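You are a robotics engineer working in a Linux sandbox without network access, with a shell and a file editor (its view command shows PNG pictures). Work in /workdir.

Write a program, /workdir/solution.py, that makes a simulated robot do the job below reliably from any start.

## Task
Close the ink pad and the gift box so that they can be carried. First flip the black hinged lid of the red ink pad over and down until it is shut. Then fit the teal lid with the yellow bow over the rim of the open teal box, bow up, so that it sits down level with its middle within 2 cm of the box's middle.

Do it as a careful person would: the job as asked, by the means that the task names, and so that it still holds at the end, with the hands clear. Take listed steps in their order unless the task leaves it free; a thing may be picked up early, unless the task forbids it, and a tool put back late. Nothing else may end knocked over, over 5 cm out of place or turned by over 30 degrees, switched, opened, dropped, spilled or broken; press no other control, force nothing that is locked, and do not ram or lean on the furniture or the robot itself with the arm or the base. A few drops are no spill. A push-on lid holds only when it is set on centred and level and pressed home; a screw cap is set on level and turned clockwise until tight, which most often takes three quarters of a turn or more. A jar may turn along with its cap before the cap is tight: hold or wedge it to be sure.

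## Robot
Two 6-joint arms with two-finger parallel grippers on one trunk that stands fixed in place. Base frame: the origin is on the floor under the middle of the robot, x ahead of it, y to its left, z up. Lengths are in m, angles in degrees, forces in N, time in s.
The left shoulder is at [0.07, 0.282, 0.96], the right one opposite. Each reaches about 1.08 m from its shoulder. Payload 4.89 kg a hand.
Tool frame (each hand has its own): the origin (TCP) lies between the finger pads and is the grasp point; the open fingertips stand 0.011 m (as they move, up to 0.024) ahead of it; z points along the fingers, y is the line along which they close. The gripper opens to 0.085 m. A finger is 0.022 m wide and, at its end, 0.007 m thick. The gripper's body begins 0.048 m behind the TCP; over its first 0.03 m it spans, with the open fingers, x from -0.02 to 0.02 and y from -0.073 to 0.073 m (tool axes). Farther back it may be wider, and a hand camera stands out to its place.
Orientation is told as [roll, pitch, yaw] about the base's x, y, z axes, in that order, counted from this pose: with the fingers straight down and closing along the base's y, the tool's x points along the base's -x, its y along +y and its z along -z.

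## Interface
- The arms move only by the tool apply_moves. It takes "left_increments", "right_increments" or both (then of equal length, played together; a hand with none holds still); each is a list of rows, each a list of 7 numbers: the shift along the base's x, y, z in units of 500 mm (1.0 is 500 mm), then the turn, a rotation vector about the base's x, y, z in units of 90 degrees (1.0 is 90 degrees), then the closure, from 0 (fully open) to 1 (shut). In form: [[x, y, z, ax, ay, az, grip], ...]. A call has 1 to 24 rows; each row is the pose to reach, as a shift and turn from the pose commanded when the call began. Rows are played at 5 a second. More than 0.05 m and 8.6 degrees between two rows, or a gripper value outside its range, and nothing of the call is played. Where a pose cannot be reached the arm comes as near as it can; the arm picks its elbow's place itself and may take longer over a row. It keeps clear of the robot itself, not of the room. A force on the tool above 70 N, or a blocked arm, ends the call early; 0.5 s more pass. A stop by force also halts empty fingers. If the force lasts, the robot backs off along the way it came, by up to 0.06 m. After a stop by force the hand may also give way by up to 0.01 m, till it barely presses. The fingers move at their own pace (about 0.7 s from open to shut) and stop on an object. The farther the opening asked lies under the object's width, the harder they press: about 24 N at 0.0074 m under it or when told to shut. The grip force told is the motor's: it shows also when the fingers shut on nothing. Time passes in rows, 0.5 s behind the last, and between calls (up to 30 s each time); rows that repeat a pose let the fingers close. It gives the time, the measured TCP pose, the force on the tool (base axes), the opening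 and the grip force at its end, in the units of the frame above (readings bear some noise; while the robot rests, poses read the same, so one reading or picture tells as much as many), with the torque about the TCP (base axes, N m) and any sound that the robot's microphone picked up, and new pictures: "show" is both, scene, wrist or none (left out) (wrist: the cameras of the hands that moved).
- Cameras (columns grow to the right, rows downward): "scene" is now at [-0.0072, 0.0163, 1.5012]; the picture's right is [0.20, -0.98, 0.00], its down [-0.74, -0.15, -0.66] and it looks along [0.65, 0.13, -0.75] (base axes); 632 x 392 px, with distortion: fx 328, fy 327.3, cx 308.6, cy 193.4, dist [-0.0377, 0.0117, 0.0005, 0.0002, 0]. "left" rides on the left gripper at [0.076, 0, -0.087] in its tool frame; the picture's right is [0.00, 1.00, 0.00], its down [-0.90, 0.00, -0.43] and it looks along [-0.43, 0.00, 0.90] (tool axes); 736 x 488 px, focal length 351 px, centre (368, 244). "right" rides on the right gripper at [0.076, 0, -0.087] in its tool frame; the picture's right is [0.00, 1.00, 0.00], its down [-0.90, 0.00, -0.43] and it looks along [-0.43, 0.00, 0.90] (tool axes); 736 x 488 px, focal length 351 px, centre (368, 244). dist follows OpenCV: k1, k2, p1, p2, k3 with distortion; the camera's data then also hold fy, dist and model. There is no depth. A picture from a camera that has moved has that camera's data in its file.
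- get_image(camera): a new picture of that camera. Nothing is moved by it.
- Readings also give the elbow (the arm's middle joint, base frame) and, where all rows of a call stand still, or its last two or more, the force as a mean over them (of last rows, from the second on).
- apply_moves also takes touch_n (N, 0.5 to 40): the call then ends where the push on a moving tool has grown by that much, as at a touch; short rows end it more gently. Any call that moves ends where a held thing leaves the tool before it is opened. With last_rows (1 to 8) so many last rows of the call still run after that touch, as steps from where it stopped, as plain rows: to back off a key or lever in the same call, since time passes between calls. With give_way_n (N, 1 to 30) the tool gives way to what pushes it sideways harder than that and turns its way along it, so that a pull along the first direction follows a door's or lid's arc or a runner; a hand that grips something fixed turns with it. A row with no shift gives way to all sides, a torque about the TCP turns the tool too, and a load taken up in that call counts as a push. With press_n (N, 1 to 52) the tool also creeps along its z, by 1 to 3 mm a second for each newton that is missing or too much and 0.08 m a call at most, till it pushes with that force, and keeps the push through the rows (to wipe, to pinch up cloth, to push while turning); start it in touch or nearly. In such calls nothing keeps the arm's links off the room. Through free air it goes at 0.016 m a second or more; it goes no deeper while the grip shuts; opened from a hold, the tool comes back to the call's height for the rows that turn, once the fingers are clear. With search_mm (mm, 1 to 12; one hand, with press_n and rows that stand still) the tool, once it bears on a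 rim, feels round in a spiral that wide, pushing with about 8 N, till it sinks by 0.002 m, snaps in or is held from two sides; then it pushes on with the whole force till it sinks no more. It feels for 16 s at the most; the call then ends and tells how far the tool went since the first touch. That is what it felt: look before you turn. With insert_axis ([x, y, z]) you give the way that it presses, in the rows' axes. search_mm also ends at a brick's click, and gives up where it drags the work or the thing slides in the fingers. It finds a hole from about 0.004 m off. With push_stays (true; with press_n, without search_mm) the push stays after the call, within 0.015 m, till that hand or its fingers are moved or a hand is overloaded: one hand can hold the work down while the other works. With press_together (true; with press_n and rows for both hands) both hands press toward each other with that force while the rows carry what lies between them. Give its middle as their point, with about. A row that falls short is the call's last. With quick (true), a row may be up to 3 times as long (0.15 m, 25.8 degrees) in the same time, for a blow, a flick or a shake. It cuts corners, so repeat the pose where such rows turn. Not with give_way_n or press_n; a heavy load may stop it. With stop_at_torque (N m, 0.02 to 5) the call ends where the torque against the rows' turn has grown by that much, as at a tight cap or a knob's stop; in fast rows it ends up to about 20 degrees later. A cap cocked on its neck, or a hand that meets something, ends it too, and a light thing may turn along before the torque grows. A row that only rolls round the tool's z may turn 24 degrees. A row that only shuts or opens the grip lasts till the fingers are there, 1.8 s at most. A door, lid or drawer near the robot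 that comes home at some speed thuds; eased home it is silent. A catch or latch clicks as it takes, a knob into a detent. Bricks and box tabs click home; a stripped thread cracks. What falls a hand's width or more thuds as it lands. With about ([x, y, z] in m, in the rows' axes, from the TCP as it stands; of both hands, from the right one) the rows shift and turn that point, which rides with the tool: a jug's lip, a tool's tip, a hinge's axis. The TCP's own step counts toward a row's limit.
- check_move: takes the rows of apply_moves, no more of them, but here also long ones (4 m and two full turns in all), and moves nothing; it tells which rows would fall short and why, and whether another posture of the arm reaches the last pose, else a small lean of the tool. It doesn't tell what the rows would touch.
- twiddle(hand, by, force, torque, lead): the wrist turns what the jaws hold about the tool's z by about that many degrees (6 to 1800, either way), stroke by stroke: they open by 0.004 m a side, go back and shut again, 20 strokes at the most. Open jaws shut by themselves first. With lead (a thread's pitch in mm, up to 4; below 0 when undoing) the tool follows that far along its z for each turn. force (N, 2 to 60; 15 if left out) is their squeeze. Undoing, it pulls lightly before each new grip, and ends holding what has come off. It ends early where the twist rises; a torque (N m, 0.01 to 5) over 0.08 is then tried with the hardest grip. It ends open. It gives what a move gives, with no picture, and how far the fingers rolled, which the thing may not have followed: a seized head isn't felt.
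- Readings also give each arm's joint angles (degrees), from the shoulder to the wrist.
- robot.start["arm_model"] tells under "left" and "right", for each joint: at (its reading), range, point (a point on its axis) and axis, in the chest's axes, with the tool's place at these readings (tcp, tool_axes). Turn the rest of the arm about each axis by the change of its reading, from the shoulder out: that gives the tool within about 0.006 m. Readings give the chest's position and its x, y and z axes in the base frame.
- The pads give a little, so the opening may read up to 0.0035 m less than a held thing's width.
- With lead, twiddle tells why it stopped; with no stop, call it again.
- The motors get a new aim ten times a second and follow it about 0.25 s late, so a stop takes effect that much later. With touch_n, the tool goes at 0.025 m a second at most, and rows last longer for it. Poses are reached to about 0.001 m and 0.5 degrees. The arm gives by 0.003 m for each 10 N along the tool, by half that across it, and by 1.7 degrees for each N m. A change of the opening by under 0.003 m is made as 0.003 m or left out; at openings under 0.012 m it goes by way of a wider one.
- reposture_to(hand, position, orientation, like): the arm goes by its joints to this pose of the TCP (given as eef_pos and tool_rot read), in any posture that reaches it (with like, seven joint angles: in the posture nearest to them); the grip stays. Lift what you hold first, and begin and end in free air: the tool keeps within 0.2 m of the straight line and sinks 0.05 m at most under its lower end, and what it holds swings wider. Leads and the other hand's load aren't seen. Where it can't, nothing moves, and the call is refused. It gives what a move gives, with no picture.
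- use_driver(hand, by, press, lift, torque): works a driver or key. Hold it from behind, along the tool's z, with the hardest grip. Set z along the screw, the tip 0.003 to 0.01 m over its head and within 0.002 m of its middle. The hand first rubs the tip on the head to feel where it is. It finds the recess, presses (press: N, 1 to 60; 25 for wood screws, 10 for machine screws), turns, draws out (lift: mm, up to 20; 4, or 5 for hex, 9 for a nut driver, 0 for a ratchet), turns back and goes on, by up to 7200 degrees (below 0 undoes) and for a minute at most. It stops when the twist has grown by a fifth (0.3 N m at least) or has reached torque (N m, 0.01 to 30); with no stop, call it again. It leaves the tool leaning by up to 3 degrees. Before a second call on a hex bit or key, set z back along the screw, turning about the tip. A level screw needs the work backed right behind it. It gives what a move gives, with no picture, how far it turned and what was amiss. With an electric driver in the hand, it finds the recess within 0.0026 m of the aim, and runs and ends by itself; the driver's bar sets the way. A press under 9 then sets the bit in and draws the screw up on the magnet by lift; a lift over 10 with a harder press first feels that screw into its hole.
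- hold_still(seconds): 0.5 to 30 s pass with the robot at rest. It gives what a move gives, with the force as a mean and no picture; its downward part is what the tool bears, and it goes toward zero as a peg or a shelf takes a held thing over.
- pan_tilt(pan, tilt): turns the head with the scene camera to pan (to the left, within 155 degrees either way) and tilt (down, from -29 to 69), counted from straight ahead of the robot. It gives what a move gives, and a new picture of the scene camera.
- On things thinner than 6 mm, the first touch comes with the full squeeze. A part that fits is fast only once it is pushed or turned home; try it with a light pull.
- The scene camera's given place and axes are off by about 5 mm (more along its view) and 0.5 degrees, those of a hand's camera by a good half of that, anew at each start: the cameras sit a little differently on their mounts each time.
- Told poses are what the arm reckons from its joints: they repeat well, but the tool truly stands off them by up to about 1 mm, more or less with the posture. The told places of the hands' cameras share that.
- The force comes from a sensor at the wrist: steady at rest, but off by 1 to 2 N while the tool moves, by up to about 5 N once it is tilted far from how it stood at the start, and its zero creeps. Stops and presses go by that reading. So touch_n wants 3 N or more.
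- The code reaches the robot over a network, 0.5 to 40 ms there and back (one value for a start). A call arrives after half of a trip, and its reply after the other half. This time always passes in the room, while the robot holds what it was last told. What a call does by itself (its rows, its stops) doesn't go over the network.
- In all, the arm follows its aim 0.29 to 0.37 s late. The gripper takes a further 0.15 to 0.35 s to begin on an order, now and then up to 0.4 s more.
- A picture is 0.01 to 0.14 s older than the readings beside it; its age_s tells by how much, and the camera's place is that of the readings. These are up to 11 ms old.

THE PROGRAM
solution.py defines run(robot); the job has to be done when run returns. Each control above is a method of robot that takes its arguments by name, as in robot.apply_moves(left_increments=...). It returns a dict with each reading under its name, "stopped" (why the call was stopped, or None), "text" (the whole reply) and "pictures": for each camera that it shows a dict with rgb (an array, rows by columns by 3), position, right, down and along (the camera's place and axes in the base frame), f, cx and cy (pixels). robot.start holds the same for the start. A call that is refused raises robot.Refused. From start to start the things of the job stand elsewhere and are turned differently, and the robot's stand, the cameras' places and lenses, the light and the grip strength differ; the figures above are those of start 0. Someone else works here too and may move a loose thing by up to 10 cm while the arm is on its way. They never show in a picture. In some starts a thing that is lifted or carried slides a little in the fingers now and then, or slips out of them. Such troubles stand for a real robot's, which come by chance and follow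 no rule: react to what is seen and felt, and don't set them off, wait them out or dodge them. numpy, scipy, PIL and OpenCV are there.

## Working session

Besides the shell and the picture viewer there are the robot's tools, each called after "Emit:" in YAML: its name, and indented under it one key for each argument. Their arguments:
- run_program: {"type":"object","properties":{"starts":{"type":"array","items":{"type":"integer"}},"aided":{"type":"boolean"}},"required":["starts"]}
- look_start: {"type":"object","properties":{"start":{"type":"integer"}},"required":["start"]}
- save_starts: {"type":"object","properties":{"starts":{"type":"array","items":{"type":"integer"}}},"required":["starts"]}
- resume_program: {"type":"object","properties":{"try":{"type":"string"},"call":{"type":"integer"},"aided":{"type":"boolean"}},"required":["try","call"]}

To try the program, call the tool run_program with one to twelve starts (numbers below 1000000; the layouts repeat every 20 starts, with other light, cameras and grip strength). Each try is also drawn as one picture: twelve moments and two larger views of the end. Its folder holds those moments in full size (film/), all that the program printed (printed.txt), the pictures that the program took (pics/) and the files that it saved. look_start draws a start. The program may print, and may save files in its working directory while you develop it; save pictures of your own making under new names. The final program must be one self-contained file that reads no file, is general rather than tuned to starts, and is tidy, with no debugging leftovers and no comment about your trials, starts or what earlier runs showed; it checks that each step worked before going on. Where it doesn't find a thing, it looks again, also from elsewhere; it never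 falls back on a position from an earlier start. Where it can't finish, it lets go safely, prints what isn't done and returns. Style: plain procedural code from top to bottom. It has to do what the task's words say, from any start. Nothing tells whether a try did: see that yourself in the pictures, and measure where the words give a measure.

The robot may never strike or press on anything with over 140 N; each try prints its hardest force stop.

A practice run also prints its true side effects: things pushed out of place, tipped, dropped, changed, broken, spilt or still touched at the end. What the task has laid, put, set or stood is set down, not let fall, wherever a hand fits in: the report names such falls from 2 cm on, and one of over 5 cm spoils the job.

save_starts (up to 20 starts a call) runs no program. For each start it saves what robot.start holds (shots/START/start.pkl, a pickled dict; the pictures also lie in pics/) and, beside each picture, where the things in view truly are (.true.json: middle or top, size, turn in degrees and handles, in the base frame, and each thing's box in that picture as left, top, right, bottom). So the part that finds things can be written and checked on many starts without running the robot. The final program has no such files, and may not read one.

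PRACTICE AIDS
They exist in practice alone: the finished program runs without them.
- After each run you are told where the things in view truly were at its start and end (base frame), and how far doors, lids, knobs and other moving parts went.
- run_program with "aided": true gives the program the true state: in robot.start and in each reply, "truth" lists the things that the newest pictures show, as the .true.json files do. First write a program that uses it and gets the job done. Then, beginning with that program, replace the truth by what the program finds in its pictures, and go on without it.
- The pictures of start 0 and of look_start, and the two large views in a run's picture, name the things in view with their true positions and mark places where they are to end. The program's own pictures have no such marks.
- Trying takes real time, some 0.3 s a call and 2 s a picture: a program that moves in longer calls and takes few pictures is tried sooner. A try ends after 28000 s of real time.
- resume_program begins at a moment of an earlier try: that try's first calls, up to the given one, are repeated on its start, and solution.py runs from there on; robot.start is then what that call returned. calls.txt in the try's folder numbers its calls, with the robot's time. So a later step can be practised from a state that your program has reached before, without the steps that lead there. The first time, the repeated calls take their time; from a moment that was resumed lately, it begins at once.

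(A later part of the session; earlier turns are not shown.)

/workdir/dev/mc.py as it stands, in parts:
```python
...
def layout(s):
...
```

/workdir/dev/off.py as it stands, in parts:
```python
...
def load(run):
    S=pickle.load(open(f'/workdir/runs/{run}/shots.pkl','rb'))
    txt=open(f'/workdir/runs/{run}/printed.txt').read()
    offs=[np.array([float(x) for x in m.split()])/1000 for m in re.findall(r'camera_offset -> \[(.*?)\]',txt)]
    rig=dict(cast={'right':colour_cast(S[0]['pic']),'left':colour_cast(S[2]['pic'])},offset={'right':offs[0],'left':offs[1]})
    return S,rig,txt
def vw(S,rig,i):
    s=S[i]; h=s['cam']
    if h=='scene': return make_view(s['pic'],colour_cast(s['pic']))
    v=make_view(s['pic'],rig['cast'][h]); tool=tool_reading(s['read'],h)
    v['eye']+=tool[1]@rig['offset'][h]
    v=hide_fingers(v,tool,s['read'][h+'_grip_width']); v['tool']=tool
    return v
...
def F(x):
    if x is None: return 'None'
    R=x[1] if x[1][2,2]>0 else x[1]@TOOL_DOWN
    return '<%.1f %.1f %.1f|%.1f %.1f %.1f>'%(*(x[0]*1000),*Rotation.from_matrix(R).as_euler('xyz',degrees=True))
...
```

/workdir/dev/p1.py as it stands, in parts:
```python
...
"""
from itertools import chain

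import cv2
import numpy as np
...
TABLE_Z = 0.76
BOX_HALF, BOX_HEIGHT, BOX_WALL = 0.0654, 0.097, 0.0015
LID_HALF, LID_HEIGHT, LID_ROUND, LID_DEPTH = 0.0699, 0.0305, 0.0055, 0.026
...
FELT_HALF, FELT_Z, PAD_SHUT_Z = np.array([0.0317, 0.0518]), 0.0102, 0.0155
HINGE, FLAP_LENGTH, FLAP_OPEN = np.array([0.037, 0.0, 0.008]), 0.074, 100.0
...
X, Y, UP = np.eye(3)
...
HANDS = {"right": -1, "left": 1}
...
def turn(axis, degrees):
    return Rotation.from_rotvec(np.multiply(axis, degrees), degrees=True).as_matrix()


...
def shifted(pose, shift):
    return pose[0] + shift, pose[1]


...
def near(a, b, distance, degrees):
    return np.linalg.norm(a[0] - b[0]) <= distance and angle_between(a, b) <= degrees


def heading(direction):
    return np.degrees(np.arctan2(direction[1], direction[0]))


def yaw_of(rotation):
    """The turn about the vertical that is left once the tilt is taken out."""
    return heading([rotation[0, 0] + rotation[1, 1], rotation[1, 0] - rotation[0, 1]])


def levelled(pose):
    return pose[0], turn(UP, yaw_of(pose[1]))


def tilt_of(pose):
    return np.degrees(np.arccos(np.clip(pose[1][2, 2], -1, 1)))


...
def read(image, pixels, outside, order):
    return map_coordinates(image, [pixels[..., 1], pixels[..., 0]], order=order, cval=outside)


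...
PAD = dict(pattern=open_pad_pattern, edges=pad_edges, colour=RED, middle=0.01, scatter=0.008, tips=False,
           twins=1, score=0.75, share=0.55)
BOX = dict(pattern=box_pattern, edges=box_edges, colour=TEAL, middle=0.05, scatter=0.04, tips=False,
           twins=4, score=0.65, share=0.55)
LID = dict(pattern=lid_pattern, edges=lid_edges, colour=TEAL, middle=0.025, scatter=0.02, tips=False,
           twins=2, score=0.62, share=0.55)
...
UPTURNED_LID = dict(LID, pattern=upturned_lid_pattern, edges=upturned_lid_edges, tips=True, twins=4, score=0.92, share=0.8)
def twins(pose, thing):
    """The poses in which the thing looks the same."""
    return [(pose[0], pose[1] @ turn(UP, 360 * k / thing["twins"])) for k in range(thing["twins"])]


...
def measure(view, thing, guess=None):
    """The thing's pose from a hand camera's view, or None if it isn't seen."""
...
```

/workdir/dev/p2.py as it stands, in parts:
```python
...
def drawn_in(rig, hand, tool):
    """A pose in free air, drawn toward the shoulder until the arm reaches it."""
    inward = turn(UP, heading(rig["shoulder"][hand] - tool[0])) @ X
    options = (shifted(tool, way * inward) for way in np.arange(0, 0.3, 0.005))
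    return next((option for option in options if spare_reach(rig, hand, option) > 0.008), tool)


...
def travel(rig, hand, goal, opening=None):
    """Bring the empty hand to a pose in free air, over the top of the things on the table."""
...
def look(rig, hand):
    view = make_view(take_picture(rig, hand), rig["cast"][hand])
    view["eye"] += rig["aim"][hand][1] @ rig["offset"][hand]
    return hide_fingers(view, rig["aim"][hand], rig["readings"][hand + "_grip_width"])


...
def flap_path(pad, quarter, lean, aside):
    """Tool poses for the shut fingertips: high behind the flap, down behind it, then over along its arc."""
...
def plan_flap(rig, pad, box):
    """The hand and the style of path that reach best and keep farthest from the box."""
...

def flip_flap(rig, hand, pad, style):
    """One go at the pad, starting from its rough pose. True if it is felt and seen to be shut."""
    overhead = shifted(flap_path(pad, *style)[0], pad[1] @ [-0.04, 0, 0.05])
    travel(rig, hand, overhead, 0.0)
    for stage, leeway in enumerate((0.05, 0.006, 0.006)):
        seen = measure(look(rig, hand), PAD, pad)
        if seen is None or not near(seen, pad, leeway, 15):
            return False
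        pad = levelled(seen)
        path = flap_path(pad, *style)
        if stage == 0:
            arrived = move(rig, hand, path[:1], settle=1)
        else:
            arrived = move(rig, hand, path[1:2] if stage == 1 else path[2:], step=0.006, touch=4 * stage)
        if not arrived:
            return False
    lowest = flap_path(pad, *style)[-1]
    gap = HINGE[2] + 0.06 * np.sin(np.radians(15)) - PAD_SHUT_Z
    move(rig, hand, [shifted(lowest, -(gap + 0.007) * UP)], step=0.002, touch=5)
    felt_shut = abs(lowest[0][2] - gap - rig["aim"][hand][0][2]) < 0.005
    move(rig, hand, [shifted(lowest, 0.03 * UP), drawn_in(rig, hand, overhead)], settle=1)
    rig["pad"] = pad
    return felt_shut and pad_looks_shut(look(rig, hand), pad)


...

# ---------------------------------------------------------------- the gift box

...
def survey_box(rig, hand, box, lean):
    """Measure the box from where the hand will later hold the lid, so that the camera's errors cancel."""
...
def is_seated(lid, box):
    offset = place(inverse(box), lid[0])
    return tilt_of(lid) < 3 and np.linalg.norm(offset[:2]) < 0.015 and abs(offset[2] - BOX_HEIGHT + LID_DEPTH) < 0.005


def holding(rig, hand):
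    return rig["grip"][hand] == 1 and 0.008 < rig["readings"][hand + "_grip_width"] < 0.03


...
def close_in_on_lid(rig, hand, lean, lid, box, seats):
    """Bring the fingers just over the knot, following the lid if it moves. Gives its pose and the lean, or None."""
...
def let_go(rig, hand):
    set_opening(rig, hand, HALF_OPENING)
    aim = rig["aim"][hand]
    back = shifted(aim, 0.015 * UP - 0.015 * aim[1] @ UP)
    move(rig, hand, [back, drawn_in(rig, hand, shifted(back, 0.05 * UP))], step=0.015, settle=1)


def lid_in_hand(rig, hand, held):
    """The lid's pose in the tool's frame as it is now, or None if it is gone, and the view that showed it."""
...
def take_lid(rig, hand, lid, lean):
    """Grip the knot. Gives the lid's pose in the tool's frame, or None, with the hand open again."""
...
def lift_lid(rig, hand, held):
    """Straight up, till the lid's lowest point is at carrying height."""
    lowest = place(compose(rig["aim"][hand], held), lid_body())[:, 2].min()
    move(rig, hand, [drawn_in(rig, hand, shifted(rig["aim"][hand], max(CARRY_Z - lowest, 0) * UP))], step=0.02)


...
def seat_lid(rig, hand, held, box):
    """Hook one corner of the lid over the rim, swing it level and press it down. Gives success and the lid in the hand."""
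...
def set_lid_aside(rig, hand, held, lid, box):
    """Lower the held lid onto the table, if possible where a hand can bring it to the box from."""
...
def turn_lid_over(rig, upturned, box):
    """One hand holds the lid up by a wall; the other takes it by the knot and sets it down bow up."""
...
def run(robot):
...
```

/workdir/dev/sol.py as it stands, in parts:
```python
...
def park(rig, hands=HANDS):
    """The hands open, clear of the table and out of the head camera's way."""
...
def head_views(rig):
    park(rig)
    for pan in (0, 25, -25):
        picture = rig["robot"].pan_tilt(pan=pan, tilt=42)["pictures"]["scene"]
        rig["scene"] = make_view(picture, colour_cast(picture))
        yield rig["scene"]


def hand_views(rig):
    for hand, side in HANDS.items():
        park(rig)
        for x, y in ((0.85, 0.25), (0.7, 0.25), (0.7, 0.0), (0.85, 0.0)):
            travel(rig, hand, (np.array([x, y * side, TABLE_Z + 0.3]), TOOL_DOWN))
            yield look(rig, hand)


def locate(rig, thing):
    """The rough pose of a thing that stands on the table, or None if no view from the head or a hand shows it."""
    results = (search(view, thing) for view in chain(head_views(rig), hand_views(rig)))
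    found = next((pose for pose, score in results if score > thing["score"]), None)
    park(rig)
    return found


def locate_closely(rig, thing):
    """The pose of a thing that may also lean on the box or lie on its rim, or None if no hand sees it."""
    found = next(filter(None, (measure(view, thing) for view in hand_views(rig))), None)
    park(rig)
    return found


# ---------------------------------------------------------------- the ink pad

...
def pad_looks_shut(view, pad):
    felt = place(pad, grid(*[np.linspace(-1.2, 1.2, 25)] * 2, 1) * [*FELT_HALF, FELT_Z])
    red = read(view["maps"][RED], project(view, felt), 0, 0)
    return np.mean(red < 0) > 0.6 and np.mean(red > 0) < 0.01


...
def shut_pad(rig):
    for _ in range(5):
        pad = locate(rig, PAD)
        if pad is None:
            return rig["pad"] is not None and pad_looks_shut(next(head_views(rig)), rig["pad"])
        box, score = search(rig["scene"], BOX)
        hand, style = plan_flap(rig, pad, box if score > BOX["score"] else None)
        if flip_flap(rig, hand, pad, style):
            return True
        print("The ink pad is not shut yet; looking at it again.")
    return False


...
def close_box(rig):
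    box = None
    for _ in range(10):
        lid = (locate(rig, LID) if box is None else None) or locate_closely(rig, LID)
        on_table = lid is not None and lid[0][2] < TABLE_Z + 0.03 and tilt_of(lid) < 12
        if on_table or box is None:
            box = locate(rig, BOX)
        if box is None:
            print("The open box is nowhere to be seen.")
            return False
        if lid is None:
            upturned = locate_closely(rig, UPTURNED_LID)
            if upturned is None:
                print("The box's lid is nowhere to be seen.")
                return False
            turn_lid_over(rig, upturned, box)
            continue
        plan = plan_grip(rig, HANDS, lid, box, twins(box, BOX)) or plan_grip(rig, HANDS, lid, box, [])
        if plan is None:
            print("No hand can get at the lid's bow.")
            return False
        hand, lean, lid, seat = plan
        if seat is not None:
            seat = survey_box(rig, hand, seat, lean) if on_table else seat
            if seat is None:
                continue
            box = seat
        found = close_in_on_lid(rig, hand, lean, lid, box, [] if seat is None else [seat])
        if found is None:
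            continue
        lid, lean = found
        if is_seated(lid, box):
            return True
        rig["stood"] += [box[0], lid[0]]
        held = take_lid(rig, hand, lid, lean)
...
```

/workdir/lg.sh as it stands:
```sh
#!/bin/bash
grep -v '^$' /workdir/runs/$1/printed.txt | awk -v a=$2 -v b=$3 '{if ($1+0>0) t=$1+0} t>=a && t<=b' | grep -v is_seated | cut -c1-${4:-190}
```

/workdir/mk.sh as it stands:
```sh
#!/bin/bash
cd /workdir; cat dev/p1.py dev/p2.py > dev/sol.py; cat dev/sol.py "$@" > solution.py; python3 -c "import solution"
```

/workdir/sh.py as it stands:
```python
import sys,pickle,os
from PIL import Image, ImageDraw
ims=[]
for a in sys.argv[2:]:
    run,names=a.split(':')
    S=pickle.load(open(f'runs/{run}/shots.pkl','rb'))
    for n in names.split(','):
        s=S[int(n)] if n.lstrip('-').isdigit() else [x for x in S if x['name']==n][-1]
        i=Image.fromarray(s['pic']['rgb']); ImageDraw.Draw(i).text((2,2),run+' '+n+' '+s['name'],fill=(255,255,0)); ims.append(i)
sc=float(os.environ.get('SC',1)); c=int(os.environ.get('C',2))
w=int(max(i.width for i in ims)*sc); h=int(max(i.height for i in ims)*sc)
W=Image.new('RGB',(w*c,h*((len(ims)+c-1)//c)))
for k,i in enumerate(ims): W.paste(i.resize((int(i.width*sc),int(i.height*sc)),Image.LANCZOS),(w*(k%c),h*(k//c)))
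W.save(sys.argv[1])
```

```bash
cd /workdir && ./lg.sh 020_start209 85 100 170; ./lg.sh 020_start209 128 150 170; SC=0.7 C=3 python3 sh.py /tmp/a.png "020_start209:18,25" "020_start265:104.7"; ./lg.sh 020_start265 98 125 170
```

```text
 87.9 pic 17 right  TRUE box lid ([0.811, 0.064, 0.879], -123.0, 18)
 87.9 search LID -> (<830.1 139.2 760.0|0.0 0.0 63.8>,0.518) 
 87.9 search . -> (<840.5 140.2 784.2|52.6 54.6 11.7>,0.497) 
 87.9 measure LID -> None 
 91.0 pic 18 right 
 91.0 search LID -> (<875.4 163.4 760.0|0.0 0.0 46.8>,0.661) 
 91.0 search . -> (<808.9 74.2 841.5|-15.4 -10.9 -117.4>,0.857) 
 91.0 measure LID -> <809.8 73.1 841.9|-14.1 -10.6 -119.7> ((0.5,48),(0.863,51))
 95.4 plan_grip -> (right,35,<809.8 73.1 841.9|14.1 10.6 60.3>,<791.0 50.2 759.4|0.1 -0.0 56.1>) 
129.4 pic 23 right  TRUE box lid ([0.806, 0.19, 0.838], -97.0, 37)
129.4 search LID -> (<679.0 22.9 760.0|0.0 0.0 145.3>,0.29) 
129.4 search . -> (<809.1 23.9 874.8|81.3 -1.6 57.1>,0.329) 
129.4 measure LID -> None 
132.5 pic 24 right 
132.5 search LID -> (<902.4 303.6 760.0|0.0 0.0 -84.6>,0.17) 
132.5 search . -> (None,0) 
132.5 measure LID -> None 
135.6 pic 25 right 
135.6 search LID -> (<829.3 223.1 760.0|0.0 0.0 90.1>,0.304) 
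135.6 search . -> (<820.5 185.0 795.0|7.5 -34.2 -107.2>,0.782) 
135.6 measure LID -> <816.9 185.8 795.1|7.6 -33.6 -107.2> ((0.646,48))
140.9 plan_grip -> (left,15,<816.9 185.8 795.1|-7.6 33.6 72.8>,<791.0 50.2 759.4|0.0 0.1 -33.9>) 
145.2 pic 26 left 
145.2 measure LID -> <803.9 172.5 815.6|-0.3 36.3 83.3> ((0.925,107),(0.925,107))
145.2 plan_grip -> (left,15,<803.9 172.5 815.6|-0.3 36.3 83.3>,<791.0 50.2 759.4|0.0 0.1 -33.9>) 
148.5 pic 27 left 
148.5 measure LID -> <803.6 172.7 816.0|0.3 36.5 83.6> ((0.863,161),(0.863,161))
148.5 close_in_on_lid left -> (<803.6 172.7 816.0|0.3 36.5 83.6>,15) 
100.5 pic 21 left 
100.5 measure LID -> <771.7 -240.3 758.9|-0.1 0.4 -7.6> ((0.897,146),(0.897,146))
100.5 close_in_on_lid left -> (<771.7 -240.3 758.9|-0.1 0.4 -7.6>,35) 
104.7 pic 22 left 
104.7 measure LID -> <771.6 -240.1 759.2|-0.3 -0.1 -7.7> ((0.802,177),(0.802,177))
104.7 lid_in_hand -> (<24.5 0.1 53.4|5.9 34.5 9.9>,.) 
104.7 take_lid -> <24.5 0.1 53.4|5.9 34.5 9.9> 
106.9 pic 23 left  TRUE box lid ([0.771, -0.24, 0.914], -8.0, 0)
106.9 measure LID -> <771.9 -240.1 886.7|-0.3 -0.2 -7.6> ((0.852,176),(0.841,176))
106.9 lid_in_hand -> (<24.2 0.2 53.4|5.8 34.4 9.7>,.) 
112.8 pic 24 left  TRUE box lid ([0.981, 0.151, 0.913], -8.0, 0)
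112.8 measure LID -> <981.7 150.8 886.6|-0.5 -0.2 -7.8> ((0.792,178),(0.803,178))
112.8 lid_in_hand -> (<24.8 0.6 53.5|6.3 34.2 9.7>,.) 
112.8 box_under_lid -> <987.8 149.6 759.4|0.1 -0.2 -7.8> ((0.974,39))
114.7 pic 25 left  TRUE box lid ([0.981, 0.154, 0.903], -8.0, 6)
114.7 measure LID -> <984.7 152.2 876.7|-4.0 -4.4 -8.1> ((0.614,176),(0.691,178))
114.7 lid_in_hand -> (<24.5 -0.3 53.4|6.5 34.2 10.2>,.) 
121.9 STOP stopped in row 10 (left hand): the force on the tool changed by as much as was asked; the commanded pose now l [([0.9763, 0.1491, 0.8873], 0.0181)]
121.9 pic 26 left  TRUE box lid ([0.986, 0.149, 0.857], -8.0, 0) TRUE gift box ([0.987, 0.149, 0.808], 82.0, 0)
121.9 measure LID -> <987.8 149.4 829.7|0.1 -0.2 -7.1> ((0.699,176),(0.688,176))
121.9 lid_in_hand -> (<23.9 -0.2 53.6|5.6 34.7 9.2>,.) 
121.9 seat_lid -> (True,<23.9 -0.2 53.6|5.6 34.7 9.2>) 
```

View /tmp/a.png

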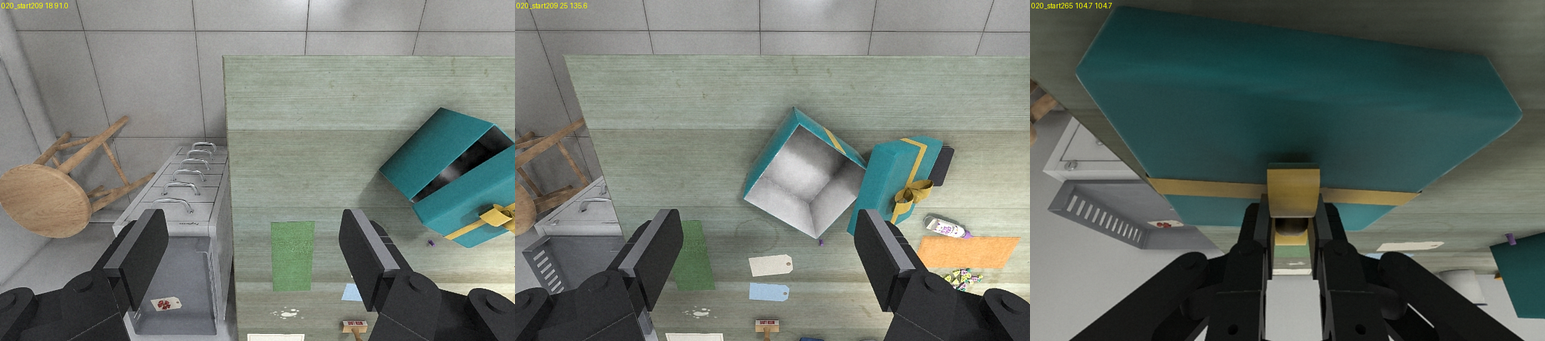

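```bash
cd /workdir && cat > dev/force2.py <<'E'

# ---- development: head camera blind at first, box "gone" once, extreme leans
_rs=np.random.default_rng(); _n={'bu':0,'seat':0}
_bu=box_under_lid
def box_under_lid(view,lid,box):
    _n['bu']+=1
    return None if _n['bu']==1 else _bu(view,lid,box)
_se=search
def search(view,thing):
    if view['rgb'].shape[1]<700 and _n['bu']==0 and thing is not LID and __import__('sys')._getframe(1).f_code.co_name=='<genexpr>': return None,0.0
    return _se(view,thing)
_lean=int(_rs.choice([45,50,50])); _range=range
def range(*a):
    if a==(-30,51,5) and _n.get('f'): return [_lean] if _n['bu'] else [-10]
    return _range(*a)
_pg=plan_grip
def plan_grip(*a):
    if __import__('sys')._getframe(1).f_code.co_name=='<genexpr>': return next(_pg(*a) for _ in [0])
    _n['f']=1; r=_pg(*a); _n['f']=0
    return r or _pg(*a)
E
./mk.sh dev/shim.py dev/force2.py
```

```text
(no output)
```

Emit:
run_program:
  starts: [305,220,221,230,232]
  aided: true

```text
start 305: the program ran to its end; ended at 182 s after 97 calls; force stops 0; side effects: none; picture: runs/021_start305/film.png
truly, at the start (base frame, m): ink pad lid middle [0.848, 0.19, 0.803], turned to 100.3 degrees (shut 0.0, open 180.0); box lid middle [0.769, -0.242, 0.786], turned -23.0 degrees; gift box middle [0.987, 0.15, 0.808], turned 82.0 degrees; ink pad middle [0.802, 0.19, 0.766], turned -90.0 degrees; craft glue bottle middle [0.928, 0.285, 0.772], turned -20.0 degrees; craft glue nozzle middle [0.943, 0.328, 0.772], turned -20.0 degrees; gift envelope middle [1.0, 0.35, 0.76], turned -91.0 degrees; orange envelope end middle [0.999, 0.276, 0.761], turned to -0.6 degrees (shut 0.0, open 70.0); quilled triangle middle [0.971, 0.493, 0.762], turned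 -90.0 degrees; orange envelope end middle [1.001, 0.424, 0.76], turned to 0.1 degrees (shut 0.0, open 70.0)
truly, at the end (base frame, m): ink pad lid middle [0.8, 0.19, 0.773], turned to -0.0 degrees (shut 0.0, open 180.0); box lid middle [0.987, 0.148, 0.857], turned -8.0 degrees; gift box middle [0.987, 0.148, 0.808], turned 82.0 degrees
truly, parts that move: ink pad lid turns from 0 (shut) to 180 (open) degrees: 100.3 at the start, -0 to 100.3 on the way, -0 at the end; orange envelope end turns from 0 (shut) to 70 (open) degrees: -0.6 at the start, -0.6 to -0.6 on the way, -0.6 at the end; orange envelope end turns from 0 (shut) to 70 (open) degrees: 0.1 at the start, 0.1 to 0.1 on the way, 0.1 at the end; green envelope end turns from 0 (shut) to 70 (open) degrees: 0.1 at the start, 0.1 to 0.1 on the way, 0.1 at the end; green envelope end turns from 0 (shut) to 70 (open) degrees: -0.6 at the start, -0.6 to -0.6 on the way, -0.6 at the end; green envelope end turns from 0 (shut) to 70 (open) degrees: 0.1 at the start, 0.1 to 0.1 on the way, 0.1 at the end; orange envelope flap turns from 0 (shut) to 178 (open) degrees: -0 at the start, -0 to -0 on the way, -0 at the end; orange envelope end turns from 0 (shut) to 70 (open) degrees: -0.6 at the start, -0.6 to -0.6 on the way, -0.6 at the end

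start 220: the program ran to its end; ended at 186 s after 101 calls; force stops 0; side effects: none; picture: runs/021_start220/film.png
truly, at the start (base frame, m): ink pad lid middle [0.848, 0.19, 0.803], turned to 100.3 degrees (shut 0.0, open 180.0); box lid middle [0.746, -0.231, 0.786], turned 16.0 degrees; gift box middle [0.714, 0.018, 0.808], turned -162.0 degrees; ink pad middle [0.802, 0.19, 0.766], turned -90.0 degrees; craft glue bottle middle [0.928, 0.285, 0.772], turned -20.0 degrees; craft glue nozzle middle [0.943, 0.328, 0.772], turned -20.0 degrees; quilled triangle middle [0.971, 0.493, 0.762], turned -90.0 degrees; gift envelope middle [1.0, 0.35, 0.76], turned -91.0 degrees; orange envelope end middle [0.999, 0.276, 0.761], turned to -0.6 degrees (shut 0.0, open 70.0)
truly, at the end (base frame, m): ink pad lid middle [0.8, 0.19, 0.773], turned to -0.0 degrees (shut 0.0, open 180.0); box lid middle [0.715, 0.016, 0.857], turned 19.0 degrees; gift box middle [0.714, 0.017, 0.808], turned -161.0 degrees
truly, parts that move: ink pad lid turns from 0 (shut) to 180 (open) degrees: 100.3 at the start, -0 to 100.3 on the way, -0 at the end; orange envelope end turns from 0 (shut) to 70 (open) degrees: -0.6 at the start, -0.6 to -0.6 on the way, -0.6 at the end; green envelope end turns from 0 (shut) to 70 (open) degrees: 0.1 at the start, 0.1 to 0.1 on the way, 0.1 at the end; green envelope end turns from 0 (shut) to 70 (open) degrees: -0.6 at the start, -0.6 to -0.6 on the way, -0.6 at the end; green envelope end turns from 0 (shut) to 70 (open) degrees: 0.1 at the start, 0.1 to 0.1 on the way, 0.1 at the end; orange envelope end turns from 0 (shut) to 70 (open) degrees: -0.6 at the start, -0.6 to -0.6 on the way, -0.6 at the end; orange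 envelope end turns from 0 (shut) to 70 (open) degrees: 0.1 at the start, 0.1 to 0.1 on the way, 0.1 at the end; orange envelope flap turns from 0 (shut) to 178 (open) degrees: -0 at the start, -0 to -0 on the way, -0 at the end

start 221: the program ran to its end; ended at 100 s after 49 calls; force stops 0; side effects: none; picture: runs/021_start221/film.png
truly, at the start (base frame, m): ink pad lid middle [0.848, 0.14, 0.803], turned to 100.3 degrees (shut 0.0, open 180.0); box lid middle [0.731, -0.306, 0.786], turned -79.0 degrees; gift box middle [0.736, -0.099, 0.808], turned -10.0 degrees; ink pad middle [0.802, 0.14, 0.766], turned -90.0 degrees; craft glue bottle middle [0.928, 0.235, 0.772], turned -20.0 degrees; craft glue nozzle middle [0.943, 0.278, 0.772], turned -20.0 degrees; gift envelope middle [1.0, 0.3, 0.76], turned -91.0 degrees; quilled triangle middle [0.971, 0.443, 0.762], turned -90.0 degrees; orange envelope end middle [0.999, 0.226, 0.761], turned to -0.6 degrees (shut 0.0, open 70.0); orange envelope end middle [1.001, 0.374, 0.76], turned to 0.1 degrees (shut 0.0, open 70.0); orange envelope flap middle [0.999, 0.216, 0.76], turned to -0.0 degrees (shut 0.0, open 178.0)
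truly, at the end (base frame, m): ink pad lid middle [0.8, 0.14, 0.773], turned to -0.0 degrees (shut 0.0, open 180.0); box lid middle [0.731, -0.306, 0.786], turned -79.0 degrees; gift box middle [0.736, -0.099, 0.808], turned -10.0 degrees
truly, parts that move: ink pad lid turns from 0 (shut) to 180 (open) degrees: 100.3 at the start, -0 to 100.3 on the way, -0 at the end; orange envelope end turns from 0 (shut) to 70 (open) degrees: -0.6 at the start, -0.6 to -0.6 on the way, -0.6 at the end; orange envelope end turns from 0 (shut) to 70 (open) degrees: 0.1 at the start, 0.1 to 0.1 on the way, 0.1 at the end; orange envelope flap turns from 0 (shut) to 178 (open) degrees: -0 at the start, -0 to -0 on the way, -0 at the end; green envelope end turns from 0 (shut) to 70 (open) degrees: 0.1 at the start, 0.1 to 0.1 on the way, 0.1 at the end; green envelope end turns from 0 (shut) to 70 (open) degrees: -0.6 at the start, -0.6 to -0.6 on the way, -0.6 at the end; green envelope end turns from 0 (shut) to 70 (open) degrees: 0.1 at the start, 0.1 to 0.1 on the way, 0.1 at the end; orange envelope end turns from 0 (shut) to 70 (open) degrees: -0.6 at the start, -0.6 to -0.6 on the way, -0.6 at the end

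start 230: the program ran to its end; ended at 210 s after 108 calls; force stops 0; side effects: none; picture: runs/021_start230/film.png
truly, at the start (base frame, m): ink pad lid middle [0.898, 0.24, 0.803], turned to 100.3 degrees (shut 0.0, open 180.0); box lid middle [0.848, -0.148, 0.786], turned 133.0 degrees; gift box middle [0.896, 0.07, 0.808], turned 120.0 degrees; ink pad middle [0.852, 0.24, 0.766], turned -90.0 degrees; green envelope end middle [0.996, -0.179, 0.76], turned to 0.1 degrees (shut 0.0, open 70.0)
truly, at the end (base frame, m): ink pad lid middle [0.85, 0.24, 0.773], turned to -0.0 degrees (shut 0.0, open 180.0); box lid middle [0.897, 0.067, 0.857], turned -149.0 degrees; gift box middle [0.896, 0.068, 0.808], turned 121.0 degrees
truly, parts that move: ink pad lid turns from 0 (shut) to 180 (open) degrees: 100.3 at the start, -0 to 100.3 on the way, -0 at the end; green envelope end turns from 0 (shut) to 70 (open) degrees: 0.1 at the start, 0.1 to 0.1 on the way, 0.1 at the end; green envelope end turns from 0 (shut) to 70 (open) degrees: 0.1 at the start, 0.1 to 0.1 on the way, 0.1 at the end; green envelope end turns from 0 (shut) to 70 (open) degrees: -0.6 at the start, -0.6 to -0.6 on the way, -0.6 at the end; orange envelope end turns from 0 (shut) to 70 (open) degrees: -0.6 at the start, -0.6 to -0.6 on the way, -0.6 at the end; orange envelope end turns from 0 (shut) to 70 (open) degrees: 0.1 at the start, 0.1 to 0.1 on the way, 0.1 at the end; orange envelope end turns from 0 (shut) to 70 (open) degrees: -0.6 at the start, -0.6 to -0.6 on the way, -0.6 at the end; orange envelope flap turns from 0 (shut) to 178 (open) degrees: -0 at the start, -0 to -0 on the way, -0 at the end

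start 232: the program ran to its end; ended at 177 s after 96 calls; force stops 0; side effects: none; picture: runs/021_start232/film.png
truly, at the start (base frame, m): ink pad lid middle [0.848, 0.19, 0.803], turned to 100.3 degrees (shut 0.0, open 180.0); box lid middle [0.729, -0.211, 0.786], turned -168.0 degrees; gift box middle [0.908, -0.058, 0.808], turned 179.0 degrees; ink pad middle [0.802, 0.19, 0.766], turned -90.0 degrees
truly, at the end (base frame, m): ink pad lid middle [0.8, 0.19, 0.773], turned to -0.0 degrees (shut 0.0, open 180.0); box lid middle [0.908, -0.059, 0.857], turned 179.0 degrees; gift box middle [0.908, -0.058, 0.808], turned 179.0 degrees
truly, parts that move: ink pad lid turns from 0 (shut) to 180 (open) degrees: 100.3 at the start, -0 to 100.3 on the way, -0 at the end; green envelope end turns from 0 (shut) to 70 (open) degrees: 0.1 at the start, 0.1 to 0.1 on the way, 0.1 at the end; green envelope end turns from 0 (shut) to 70 (open) degrees: -0.6 at the start, -0.6 to -0.6 on the way, -0.6 at the end; green envelope end turns from 0 (shut) to 70 (open) degrees: 0.1 at the start, 0.1 to 0.1 on the way, 0.1 at the end; orange envelope end turns from 0 (shut) to 70 (open) degrees: -0.6 at the start, -0.6 to -0.6 on the way, -0.6 at the end; orange envelope end turns from 0 (shut) to 70 (open) degrees: 0.1 at the start, 0.1 to 0.1 on the way, 0.1 at the end; orange envelope flap turns from 0 (shut) to 178 (open) degrees: -0 at the start, -0 to -0 on the way, -0 at the end; orange envelope end turns from 0 (shut) to 70 (open) degrees: -0.6 at the start, -0.6 to -0.6 on the way, -0.6 at the end
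```

```bash
cd /workdir; N=900 python3 ev.py 021; grep -H "close_in_on_lid" runs/021*/printed.txt | cut -c6-150
```

```text
021_start220 Done: th 49.8:touch 88.5:box lid->([0.818, -0.165, 0.786], 14.0, 0) 106.9:seat_lid -> (False 120.4:touch 120.4:set_lid_aside 158.6:slide[40. -0. -7. 11. 58.  5.] 174.7:touch
021_start221 Not done 46.3:touch 74.0:survey_box -> None
021_start230 Done: th 50.4:touch 78.5:survey_box -> None 131.2:seat_lid -> (False 143.3:touch 143.3:set_lid_aside 182.4:slide[14. -0. -9.  5. 24.  3.] 198.3:touch
021_start232 Done: th 50.0:touch 98.1:seat_lid -> (False 110.3:touch 110.3:set_lid_aside 148.5:slide[19.  0. -7.  5. 29.  3.] 164.6:touch
021_start305 Done: th 49.1:touch 98.3:seat_lid -> (False 112.6:touch 112.6:set_lid_aside 153.8:slide[ 9.  1. -5.  3. 15.  2.]
021_start220/printed.txt: 95.0 close_in_on_lid right -> (<817.9 -164.4 758.6|0.0 -0.1 14.1>,-10) 
021_start220/printed.txt:154.1 close_in_on_lid right -> (<832.1 -159.5 758.8|0.1 0.1 -7.9>,50) 
021_start230/printed.txt:120.0 close_in_on_lid right -> (<848.0 -149.2 759.3|-0.1 0.3 -47.4>,25) 
021_start230/printed.txt:177.8 close_in_on_lid right -> (<831.7 -159.6 759.3|0.1 0.4 21.9>,50) 
021_start232/printed.txt: 86.8 close_in_on_lid right -> (<728.5 -210.2 758.4|0.2 -0.1 11.8>,15) 
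021_start232/printed.txt:144.1 close_in_on_lid right -> (<711.4 -179.8 758.3|0.2 0.1 -8.3>,45) 
021_start305/printed.txt: 85.9 close_in_on_lid left -> (<769.6 -242.5 758.5|0.2 -0.1 -22.7>,30) 
021_start305/printed.txt:149.3 close_in_on_lid left -> (<751.4 -239.6 758.4|0.2 0.0 -8.3>,45) 
```

```bash
cd /workdir && ./lg.sh 021_start221 50 120 170; echo; ./lg.sh 021_start230 55 112 170
```

```text
 57.0 pic 13 scene 
 57.0 search LID -> (<728.9 -309.1 760.0|0.0 0.0 101.9>,0.923) 
 58.3 pic 14 scene 
 59.6 pic 15 scene 
 61.2 pic 16 scene 
 65.4 pic 17 right 
 65.4 search BOX -> (<859.5 -281.8 760.0|0.0 0.0 10.0>,0.767) 
 69.8 plan_grip -> None 
 69.8 plan_grip -> (right,15,<728.9 -309.1 760.0|0.0 0.0 -78.1>,<859.5 -281.8 760.0|0.0 0.0 10.0>) 
 74.0 pic 18 right 
 74.0 search BOX -> (<852.6 -281.0 760.0|0.0 0.0 13.1>,0.846) 
 74.0 measure BOX -> None ((0.204,103),(0.204,103))
 74.0 survey_box -> None 
 82.6 pic 19 right 
 82.6 search LID -> (<735.6 -308.2 760.0|0.0 0.0 -80.6>,0.874) 
 82.6 measure LID -> <731.9 -307.3 759.9|0.0 -0.3 -79.1> ((0.946,56))
 88.4 pic 20 scene 
 89.7 pic 21 scene 
 91.3 pic 22 scene 
 95.5 pic 23 right 
 95.5 search BOX -> (<859.3 -280.4 760.0|0.0 0.0 10.4>,0.767) 
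 99.8 plan_grip -> None 
 99.8 plan_grip -> None 
 99.8 plan_grip -> None 
 99.8 plan_grip -> None 
No hand can get at the lid's bow.
Not done: the ink pad is shut, but the lid is not on the gift box.

 60.9 pic 14 scene 
 60.9 search LID -> (<838.2 -138.6 760.0|0.0 0.0 134.2>,0.84) 
 62.1 pic 15 scene 
 63.4 pic 16 scene 
 65.0 pic 17 scene 
 69.2 pic 18 right 
 69.2 search BOX -> (<900.4 -271.0 760.0|0.0 0.0 138.2>,0.774) 
 73.6 plan_grip -> (right,-10,<838.2 -138.6 760.0|0.0 0.0 -45.8>,<900.4 -271.0 760.0|0.0 0.0 -131.8>) 
 78.5 pic 19 right 
 78.5 search BOX -> (<951.6 -241.9 760.0|0.0 0.0 132.8>,0.745) 
 78.5 measure BOX -> None ((0,91),(0.222,99))
 78.5 survey_box -> None 
 87.8 pic 20 right 
 87.8 search LID -> (<850.1 -149.4 760.0|0.0 0.0 -46.7>,1) 
 87.8 measure LID -> <848.1 -149.5 759.6|-1.5 0.4 -47.2> ((0.926,81))
 93.5 pic 21 scene 
 94.8 pic 22 scene 
 96.5 pic 23 scene 
100.6 pic 24 right 
100.6 search BOX -> (<895.7 70.1 760.0|0.0 0.0 30.2>,0.95) 
104.9 plan_grip -> None 
104.9 plan_grip -> (right,25,<848.1 -149.5 759.6|-1.5 0.4 -47.2>,<895.7 70.1 760.0|0.0 0.0 30.2>) 
110.5 pic 25 right 
110.5 measure BOX -> <896.2 68.6 760.4|0.0 -0.0 30.4> ((0.976,83),(0.976,83))
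```

```bash
cd /workdir && cat > dev/t5.py <<'E'
import os; os.environ['OMP_NUM_THREADS']=os.environ['OPENBLAS_NUM_THREADS']='1'
import sys,glob; sys.path.insert(0,'/workdir/dev')
from off import *
from multiprocessing import Pool
cv2.setNumThreads(1)
def job(run):
    try: S,rig,txt=load(run)
    except Exception as e: return ''
    T={}; o=[]; done=set()
    for i,s in enumerate(S):
        for t in s['truth'] or []: T[t['name']]=t
        if s['cam']=='scene': continue
        p=s['read'][s['cam']+'_eef_pos']
        if abs(p[2]-1.06)>0.003 or p[0]<0.6 or max(map(abs,s['read'][s['cam']+'_tool_rot']))>1: continue
        opened=T['ink pad lid']['now']>50
        key=(s['cam'][0],round(p[0],1),round(p[1],2),opened)
        if key in done: continue
        done.add(key); v=vw(S,rig,i)
        b=measure(v,BOX); r='-' if b is None else 'B' if np.linalg.norm(b[0][:2]-T['gift box']['centre'][:2])<0.03 else 'WRONGB'
        b=measure(v,PAD); r+=('-' if opened else '') if b is None else 'P' if opened and np.linalg.norm(b[0][:2]-T['ink pad lid']['centre'][:2])<0.07 and abs(yaw_of(b[1]))<10 else 'WRONGP'
        o.append(r)
    return run+' '+' '.join(o)
if __name__=='__main__':
    runs=[d.split('/')[-1] for p in sys.argv[1:] for d in sorted(glob.glob(f'/workdir/runs/{p}*'))]
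    print('\n'.join(Pool(2).map(job,runs,1)))
E
time timeout 560 python3 dev/t5.py 021 020 014
```

```text
021_start220 -- B- -P - B
021_start221 -- BP -
021_start230 B- B- B- - B
021_start232 B- B- BP B
021_start305 B- -- BP B
020_start200 - B B - - B B -
020_start201 - -
020_start202 B B B - B
020_start207 - - - -
020_start208 - - - B - -
020_start209 - - -
020_start265 B
020_start285 B
014_start27 - -
014_start31 - -
014_start33 -
014_start34 - B - - - B B -
014_start35 - -
014_start36 B B - - B B B B
014_start38 - B B B - B - -
014_start39 - B
real	0m15.854s
user	0m27.765s
sys	0m1.081s
```

```bash
cd /workdir && python3 - <<'E'
s=open('dev/p2.py').read()
a=s.index("def locate(rig, thing):"); b=s.index("# ---------------------------------------------------------------- the ink pad")
s=s[:a]+'''def locate(rig, thing, by_head=True):
    """The thing's pose, or None if no view shows it. The hands also find one that leans or lies on the box."""
    if by_head:
        for view in head_views(rig):
            pose, score = search(view, thing)
            if score > thing["score"]:
                return pose
    found = next(filter(None, (measure(view, thing) for view in hand_views(rig))), None)
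    park(rig)
    return found


'''+s[b:]
s=s.replace('''    for _ in range(5):
        pad = locate(rig, PAD)
        if pad is None:
            return rig["pad"] is not None and pad_looks_shut(next(head_views(rig)), rig["pad"])
''','''    for attempt in range(5):
        pad = locate(rig, PAD, by_head=attempt != 2)
        if pad is None:
            if rig["pad"] is not None and pad_looks_shut(next(head_views(rig)), rig["pad"]):
                return True
            continue
''')
s=s.replace('''    box = None
    for _ in range(10):
        lid = (locate(rig, LID) if box is None else None) or locate_closely(rig, LID)
''','''    box, box_missed = None, False
    for attempt in range(10):
        lid = locate(rig, LID, by_head=attempt == 0)
''')
s=s.replace('''            box = locate(rig, BOX)
''','''            box = locate(rig, BOX, by_head=not box_missed) or box
''')
s=s.replace("locate_closely(rig, UPTURNED_LID)","locate(rig, UPTURNED_LID, by_head=False)")
s=s.replace('''            if seat is None:
                continue
            box = seat''','''            box_missed = seat is None
            if box_missed:
                continue
            box = seat''')
open('dev/p2.py','w').write(s)
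s=open('dev/p1.py').read()
s=s.replace("from itertools import chain\n\n","")
open('dev/p1.py','w').write(s)
E
sed -i "s/co_name=='<genexpr>': return None,0.0/co_name=='locate': return None,0.0/" dev/force2.py
./mk.sh dev/shim.py dev/force2.py; grep -n "chain\|locate_closely" dev/sol.py; python3 -m pyflakes dev/sol.py 2>&1 | head; sed -n '/^def close_box/,/^def run/p' dev/sol.py
```

```text
python3.13: No module named pyflakes
def close_box(rig):
    box, box_missed = None, False
    for attempt in range(10):
        lid = locate(rig, LID, by_head=attempt == 0)
        on_table = lid is not None and lid[0][2] < TABLE_Z + 0.03 and tilt_of(lid) < 12
        if on_table or box is None:
            box = locate(rig, BOX, by_head=not box_missed) or box
        if box is None:
            print("The open box is nowhere to be seen.")
            return False
        if lid is None:
            upturned = locate(rig, UPTURNED_LID, by_head=False)
            if upturned is None:
                print("The box's lid is nowhere to be seen.")
                return False
            turn_lid_over(rig, upturned, box)
            continue
        plan = plan_grip(rig, HANDS, lid, box, twins(box, BOX)) or plan_grip(rig, HANDS, lid, box, [])
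        if plan is None:
            print("No hand can get at the lid's bow.")
            return False
        hand, lean, lid, seat = plan
        if seat is not None:
            seat = survey_box(rig, hand, seat, lean) if on_table else seat
            box_missed = seat is None
            if box_missed:
                continue
            box = seat
        found = close_in_on_lid(rig, hand, lean, lid, box, [] if seat is None else [seat])
        if found is None:
            continue
        lid, lean = found
        if is_seated(lid, box):
            return True
        rig["stood"] += [box[0], lid[0]]
        held = take_lid(rig, hand, lid, lean)
        if held is None:
            continue
        lift_lid(rig, hand, held)
        held, seated = lid_in_hand(rig, hand, held)[0] or held, False
        if seat is not None and holding(rig, hand):
            lift_lid(rig, hand, held)
            seated, held = seat_lid(rig, hand, held, seat)
        if not seated and holding(rig, hand):
            set_lid_aside(rig, hand, held, lid, box)
        let_go(rig, hand)
        if seated:
            lid = measure(look(rig, hand), LID, shifted(box, (BOX_HEIGHT - LID_DEPTH) * UP))
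            if lid is not None and is_seated(lid, box):
                return True
        print("The lid is not on the box yet; looking again.")
    return False


def run(robot):
```

```bash
cd /workdir && cat > /tmp/t.py <<'E'
import sys; sys.path.insert(0,'/workdir/dev')
from mc import *
rs=np.random.default_rng(1)
import collections; C=collections.Counter()
for s in range(20):
    try: rig,lid,box,T=layout(s)
    except KeyError: rig,lid,box,T=layout(s+20)
    for k in range(16):
        al=k%2
        az=heading(lid[0]-box[0])+rs.uniform(-50,50)
        yaw=rs.uniform(-180,180)
        if al:
            by=yaw_of(box[1]); az=by+90*round((az-by)/90)+rs.uniform(-15,15); yaw=by+90*rs.integers(4)+rs.uniform(-3,3)
        for r in np.arange(0.13,0.22,0.001):
            l=(box[0]+turn(UP,az)@X*r,turn(UP,yaw))
            if not cv2.rotatedRectangleIntersection((tuple(l[0][:2]*1000),(139,139),yaw),(tuple(box[0][:2]*1000),(131,131),yaw_of(box[1])))[0]: break
        p=plan_grip(rig,HANDS,l,box,twins(box,BOX)); r_='direct' if p else 'relay' if plan_grip(rig,HANDS,l,box,[]) else 'none'
        C[al,r_]+=1
        if r_=='none': print(s,F(l),F(box))
print(C)
E
time python3 /tmp/t.py
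```

```text
2 <934.0 54.2 760.0|0.0 0.0 88.6> <797.0 38.0 760.0|0.0 0.0 -92.0>
2 <919.2 -68.3 760.0|0.0 0.0 -35.4> <797.0 38.0 760.0|0.0 0.0 -92.0>
5 <1031.7 5.8 760.0|0.0 0.0 91.2> <987.0 150.0 760.0|0.0 0.0 82.0>
5 <959.9 15.7 760.0|0.0 0.0 81.0> <987.0 150.0 760.0|0.0 0.0 82.0>
5 <933.7 18.4 760.0|0.0 0.0 83.8> <987.0 150.0 760.0|0.0 0.0 82.0>
5 <1040.1 -19.9 760.0|0.0 0.0 52.5> <987.0 150.0 760.0|0.0 0.0 82.0>
5 <986.2 10.0 760.0|0.0 0.0 79.4> <987.0 150.0 760.0|0.0 0.0 82.0>
7 <973.0 -54.3 760.0|0.0 0.0 -37.1> <847.0 9.0 760.0|0.0 0.0 140.0>
9 <911.3 -18.4 760.0|0.0 0.0 148.3> <792.0 51.0 760.0|0.0 0.0 56.0>
9 <916.8 -7.9 760.0|0.0 0.0 -34.5> <792.0 51.0 760.0|0.0 0.0 56.0>
10 <977.6 -65.3 760.0|0.0 0.0 144.7> <896.0 70.0 760.0|0.0 0.0 120.0>
10 <977.7 -40.0 760.0|0.0 0.0 120.4> <896.0 70.0 760.0|0.0 0.0 120.0>
10 <946.2 -69.2 760.0|0.0 0.0 -71.9> <896.0 70.0 760.0|0.0 0.0 120.0>
10 <960.9 -51.8 760.0|0.0 0.0 -57.8> <896.0 70.0 760.0|0.0 0.0 120.0>
11 <959.4 -92.3 760.0|0.0 0.0 83.5> <838.0 15.0 760.0|0.0 0.0 50.0>
11 <931.7 -84.9 760.0|0.0 0.0 139.3> <838.0 15.0 760.0|0.0 0.0 50.0>
11 <952.0 -62.8 760.0|0.0 0.0 -41.7> <838.0 15.0 760.0|0.0 0.0 50.0>
15 <947.8 -73.8 760.0|0.0 0.0 -37.1> <826.0 3.0 760.0|0.0 0.0 -135.0>
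15 <940.0 -76.5 760.0|0.0 0.0 137.0> <826.0 3.0 760.0|0.0 0.0 -135.0>
15 <957.9 -91.0 760.0|0.0 0.0 162.6> <826.0 3.0 760.0|0.0 0.0 -135.0>
17 <895.7 4.1 760.0|0.0 0.0 -178.2> <760.0 -15.0 760.0|0.0 0.0 3.0>
Counter({(0, 'direct'): 152, (1, 'direct'): 147, (1, 'none'): 13, (0, 'none'): 8})
real	0m10.141s
user	0m10.183s
sys	0m0.096s
```

```bash
cd /workdir && python3 dev/mc.py
```

```text
{'shoulder': {'right': array([ 0.0599, -0.4201,  0.9599]), 'left': array([0.0599, 0.4199, 0.9599])}}
0.99 0.08 [(30, 32), (35, 48), (40, 63), (45, 76), (50, 87), (55, 95), (60, 100)]
0.99 0.15 [(30, 56), (35, 73), (40, 89), (45, 102), (50, 113), (55, 122), (60, 128)]
1.03 0.08 [(30, -5), (35, 11), (40, 26), (45, 39), (50, 50), (55, 58), (60, 63)]
1.03 0.15 [(30, 18), (35, 35), (40, 51), (45, 64), (50, 75), (55, 84), (60, 90)]
1.06 0.08 [(30, -33), (35, -16), (40, -1), (45, 11), (50, 22), (55, 30), (60, 36)]
1.06 0.15 [(30, -10), (35, 7), (40, 22), (45, 36), (50, 47), (55, 55), (60, 61)]
1.09 0.08 [(30, -61), (35, -44), (40, -29), (45, -17), (50, -6), (55, 2), (60, 8)]
1.09 0.15 [(30, -39), (35, -22), (40, -6), (45, 7), (50, 18), (55, 26), (60, 32)]
[(30, np.float64(0.098)), (35, np.float64(0.088)), (40, np.float64(0.077)), (45, np.float64(0.065)), (50, np.float64(0.054)), (55, np.float64(0.042)), (60, np.float64(0.031))]
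5 direct/relay/none [[12, 2, 0], [14, 0, 0]]
```

```bash
cd /workdir && python3 - <<'E'
s=open('dev/p2.py').read()
a=s.index("def flip_flap("); b=s.index("# ---------------------------------------------------------------- the gift box")
s=s[:a]+'''def flip_flap(rig, hand, pad, style, wide_open):
    """One go at the pad, which is measured on the way while it is wide open. True if it is felt and seen to be shut."""
    overhead = shifted(flap_path(pad, *style)[0], pad[1] @ [-0.04, 0, 0.05])
    travel(rig, hand, overhead, 0.0)
    for stage, leeway in enumerate((0.05, 0.006, 0.006)):
        if wide_open:
            seen = measure(look(rig, hand), PAD, pad)
            if seen is None or not near(seen, pad, leeway, 15):
                return False
            pad = rig["pad"] = levelled(seen)
        path = flap_path(pad, *style)
        if stage == 0:
            arrived = move(rig, hand, path[:1], settle=1)
        else:
            arrived = move(rig, hand, path[1:2] if stage == 1 else path[2:], step=0.006, touch=4 * stage)
        if not arrived:
            return False
    lowest = flap_path(pad, *style)[-1]
    gap = HINGE[2] + 0.06 * np.sin(np.radians(15)) - PAD_SHUT_Z
    move(rig, hand, [shifted(lowest, -(gap + 0.007) * UP)], step=0.002, touch=5)
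    felt_shut = abs(lowest[0][2] - gap - rig["aim"][hand][0][2]) < 0.005
    move(rig, hand, [shifted(lowest, 0.03 * UP), drawn_in(rig, hand, overhead)], settle=1)
    return felt_shut and pad_looks_shut(look(rig, hand), pad)


def shut_pad(rig):
    for attempt in range(5):
        open_pad = locate(rig, PAD, by_head=attempt != 2)
        pad = open_pad or rig["pad"]
        if pad is None:
            print("The open ink pad is nowhere to be seen.")
            return False
        box, score = search(rig["scene"], BOX)
        hand, style = plan_flap(rig, pad, box if score > BOX["score"] else None)
        if flip_flap(rig, hand, pad, style, wide_open=open_pad is not None):
            return True
        print("The ink pad is not shut yet; looking again.")
    return False


'''+s[b:]
a=s.index("def close_box("); b=s.index("def run(robot)")
s=s[:a]+'''def fit_lid(rig, hand, lean, lid, box, box_in_reach):
    """One go: take the lid and put it on the box, or else aside. True if it is then seen to sit on the box."""
    found = close_in_on_lid(rig, hand, lean, lid, box, [box] if box_in_reach else [])
    if found is None:
        return False
    lid, lean = found
    if is_seated(lid, box):
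        return True
    rig["stood"] += [box[0], lid[0]]
    held = take_lid(rig, hand, lid, lean)
    if held is None:
        return False
    lift_lid(rig, hand, held)
    held, seated = lid_in_hand(rig, hand, held)[0] or held, False
    if box_in_reach and holding(rig, hand):
        lift_lid(rig, hand, held)
        seated, held = seat_lid(rig, hand, held, box)
    if not seated and holding(rig, hand):
        set_lid_aside(rig, hand, held, lid, box)
    let_go(rig, hand)
    if not seated:
        return False
    lid = measure(look(rig, hand), LID, shifted(box, (BOX_HEIGHT - LID_DEPTH) * UP))
    return lid is not None and is_seated(lid, box)


def close_box(rig):
    box, in_doubt = None, False
    for attempt in range(10):
        lid = locate(rig, LID, by_head=attempt == 0)
        on_table = lid is not None and lid[0][2] < TABLE_Z + 0.03 and tilt_of(lid) < 12
        if on_table or box is None:
            box = locate(rig, BOX, by_head=not in_doubt) or box
        if box is None:
            print("The open box is nowhere to be seen.")
            return False
        if lid is None:
            upturned = locate(rig, UPTURNED_LID, by_head=False)
            if upturned is None:
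                print("The box's lid is nowhere to be seen.")
                return False
            turn_lid_over(rig, upturned, box)
            continue
        plan = plan_grip(rig, HANDS, lid, box, twins(box, BOX)) or plan_grip(rig, HANDS, lid, box, [])
        if plan is None and in_doubt:
            print("No hand can get at the lid's bow.")
            return False
        in_doubt = True
        if plan is None:
            continue
        hand, lean, lid, seat = plan
        if seat is not None and on_table:
            seat = survey_box(rig, hand, seat, lean)
            if seat is None:
                continue
        box, in_doubt = seat or box, False
        if fit_lid(rig, hand, lean, lid, box, box_in_reach=seat is not None):
            return True
        print("The lid is not on the box yet; looking again.")
    return False


'''+s[b:]
open('dev/p2.py','w').write(s)
E
cat >> dev/force2.py <<'E'
_mv=move
def move(rig,hand,goals,*a,**k):
    if k.get('touch')==8 and k.get('step')==0.006 and not _n.get('flap'):
        _n['flap']=1; _mv(rig,hand,goals[:int(_rs.integers(2,9))],*a,**k); return False
    return _mv(rig,hand,goals,*a,**k)
E
./mk.sh dev/shim.py dev/force2.py
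```

```text
(no output)
```

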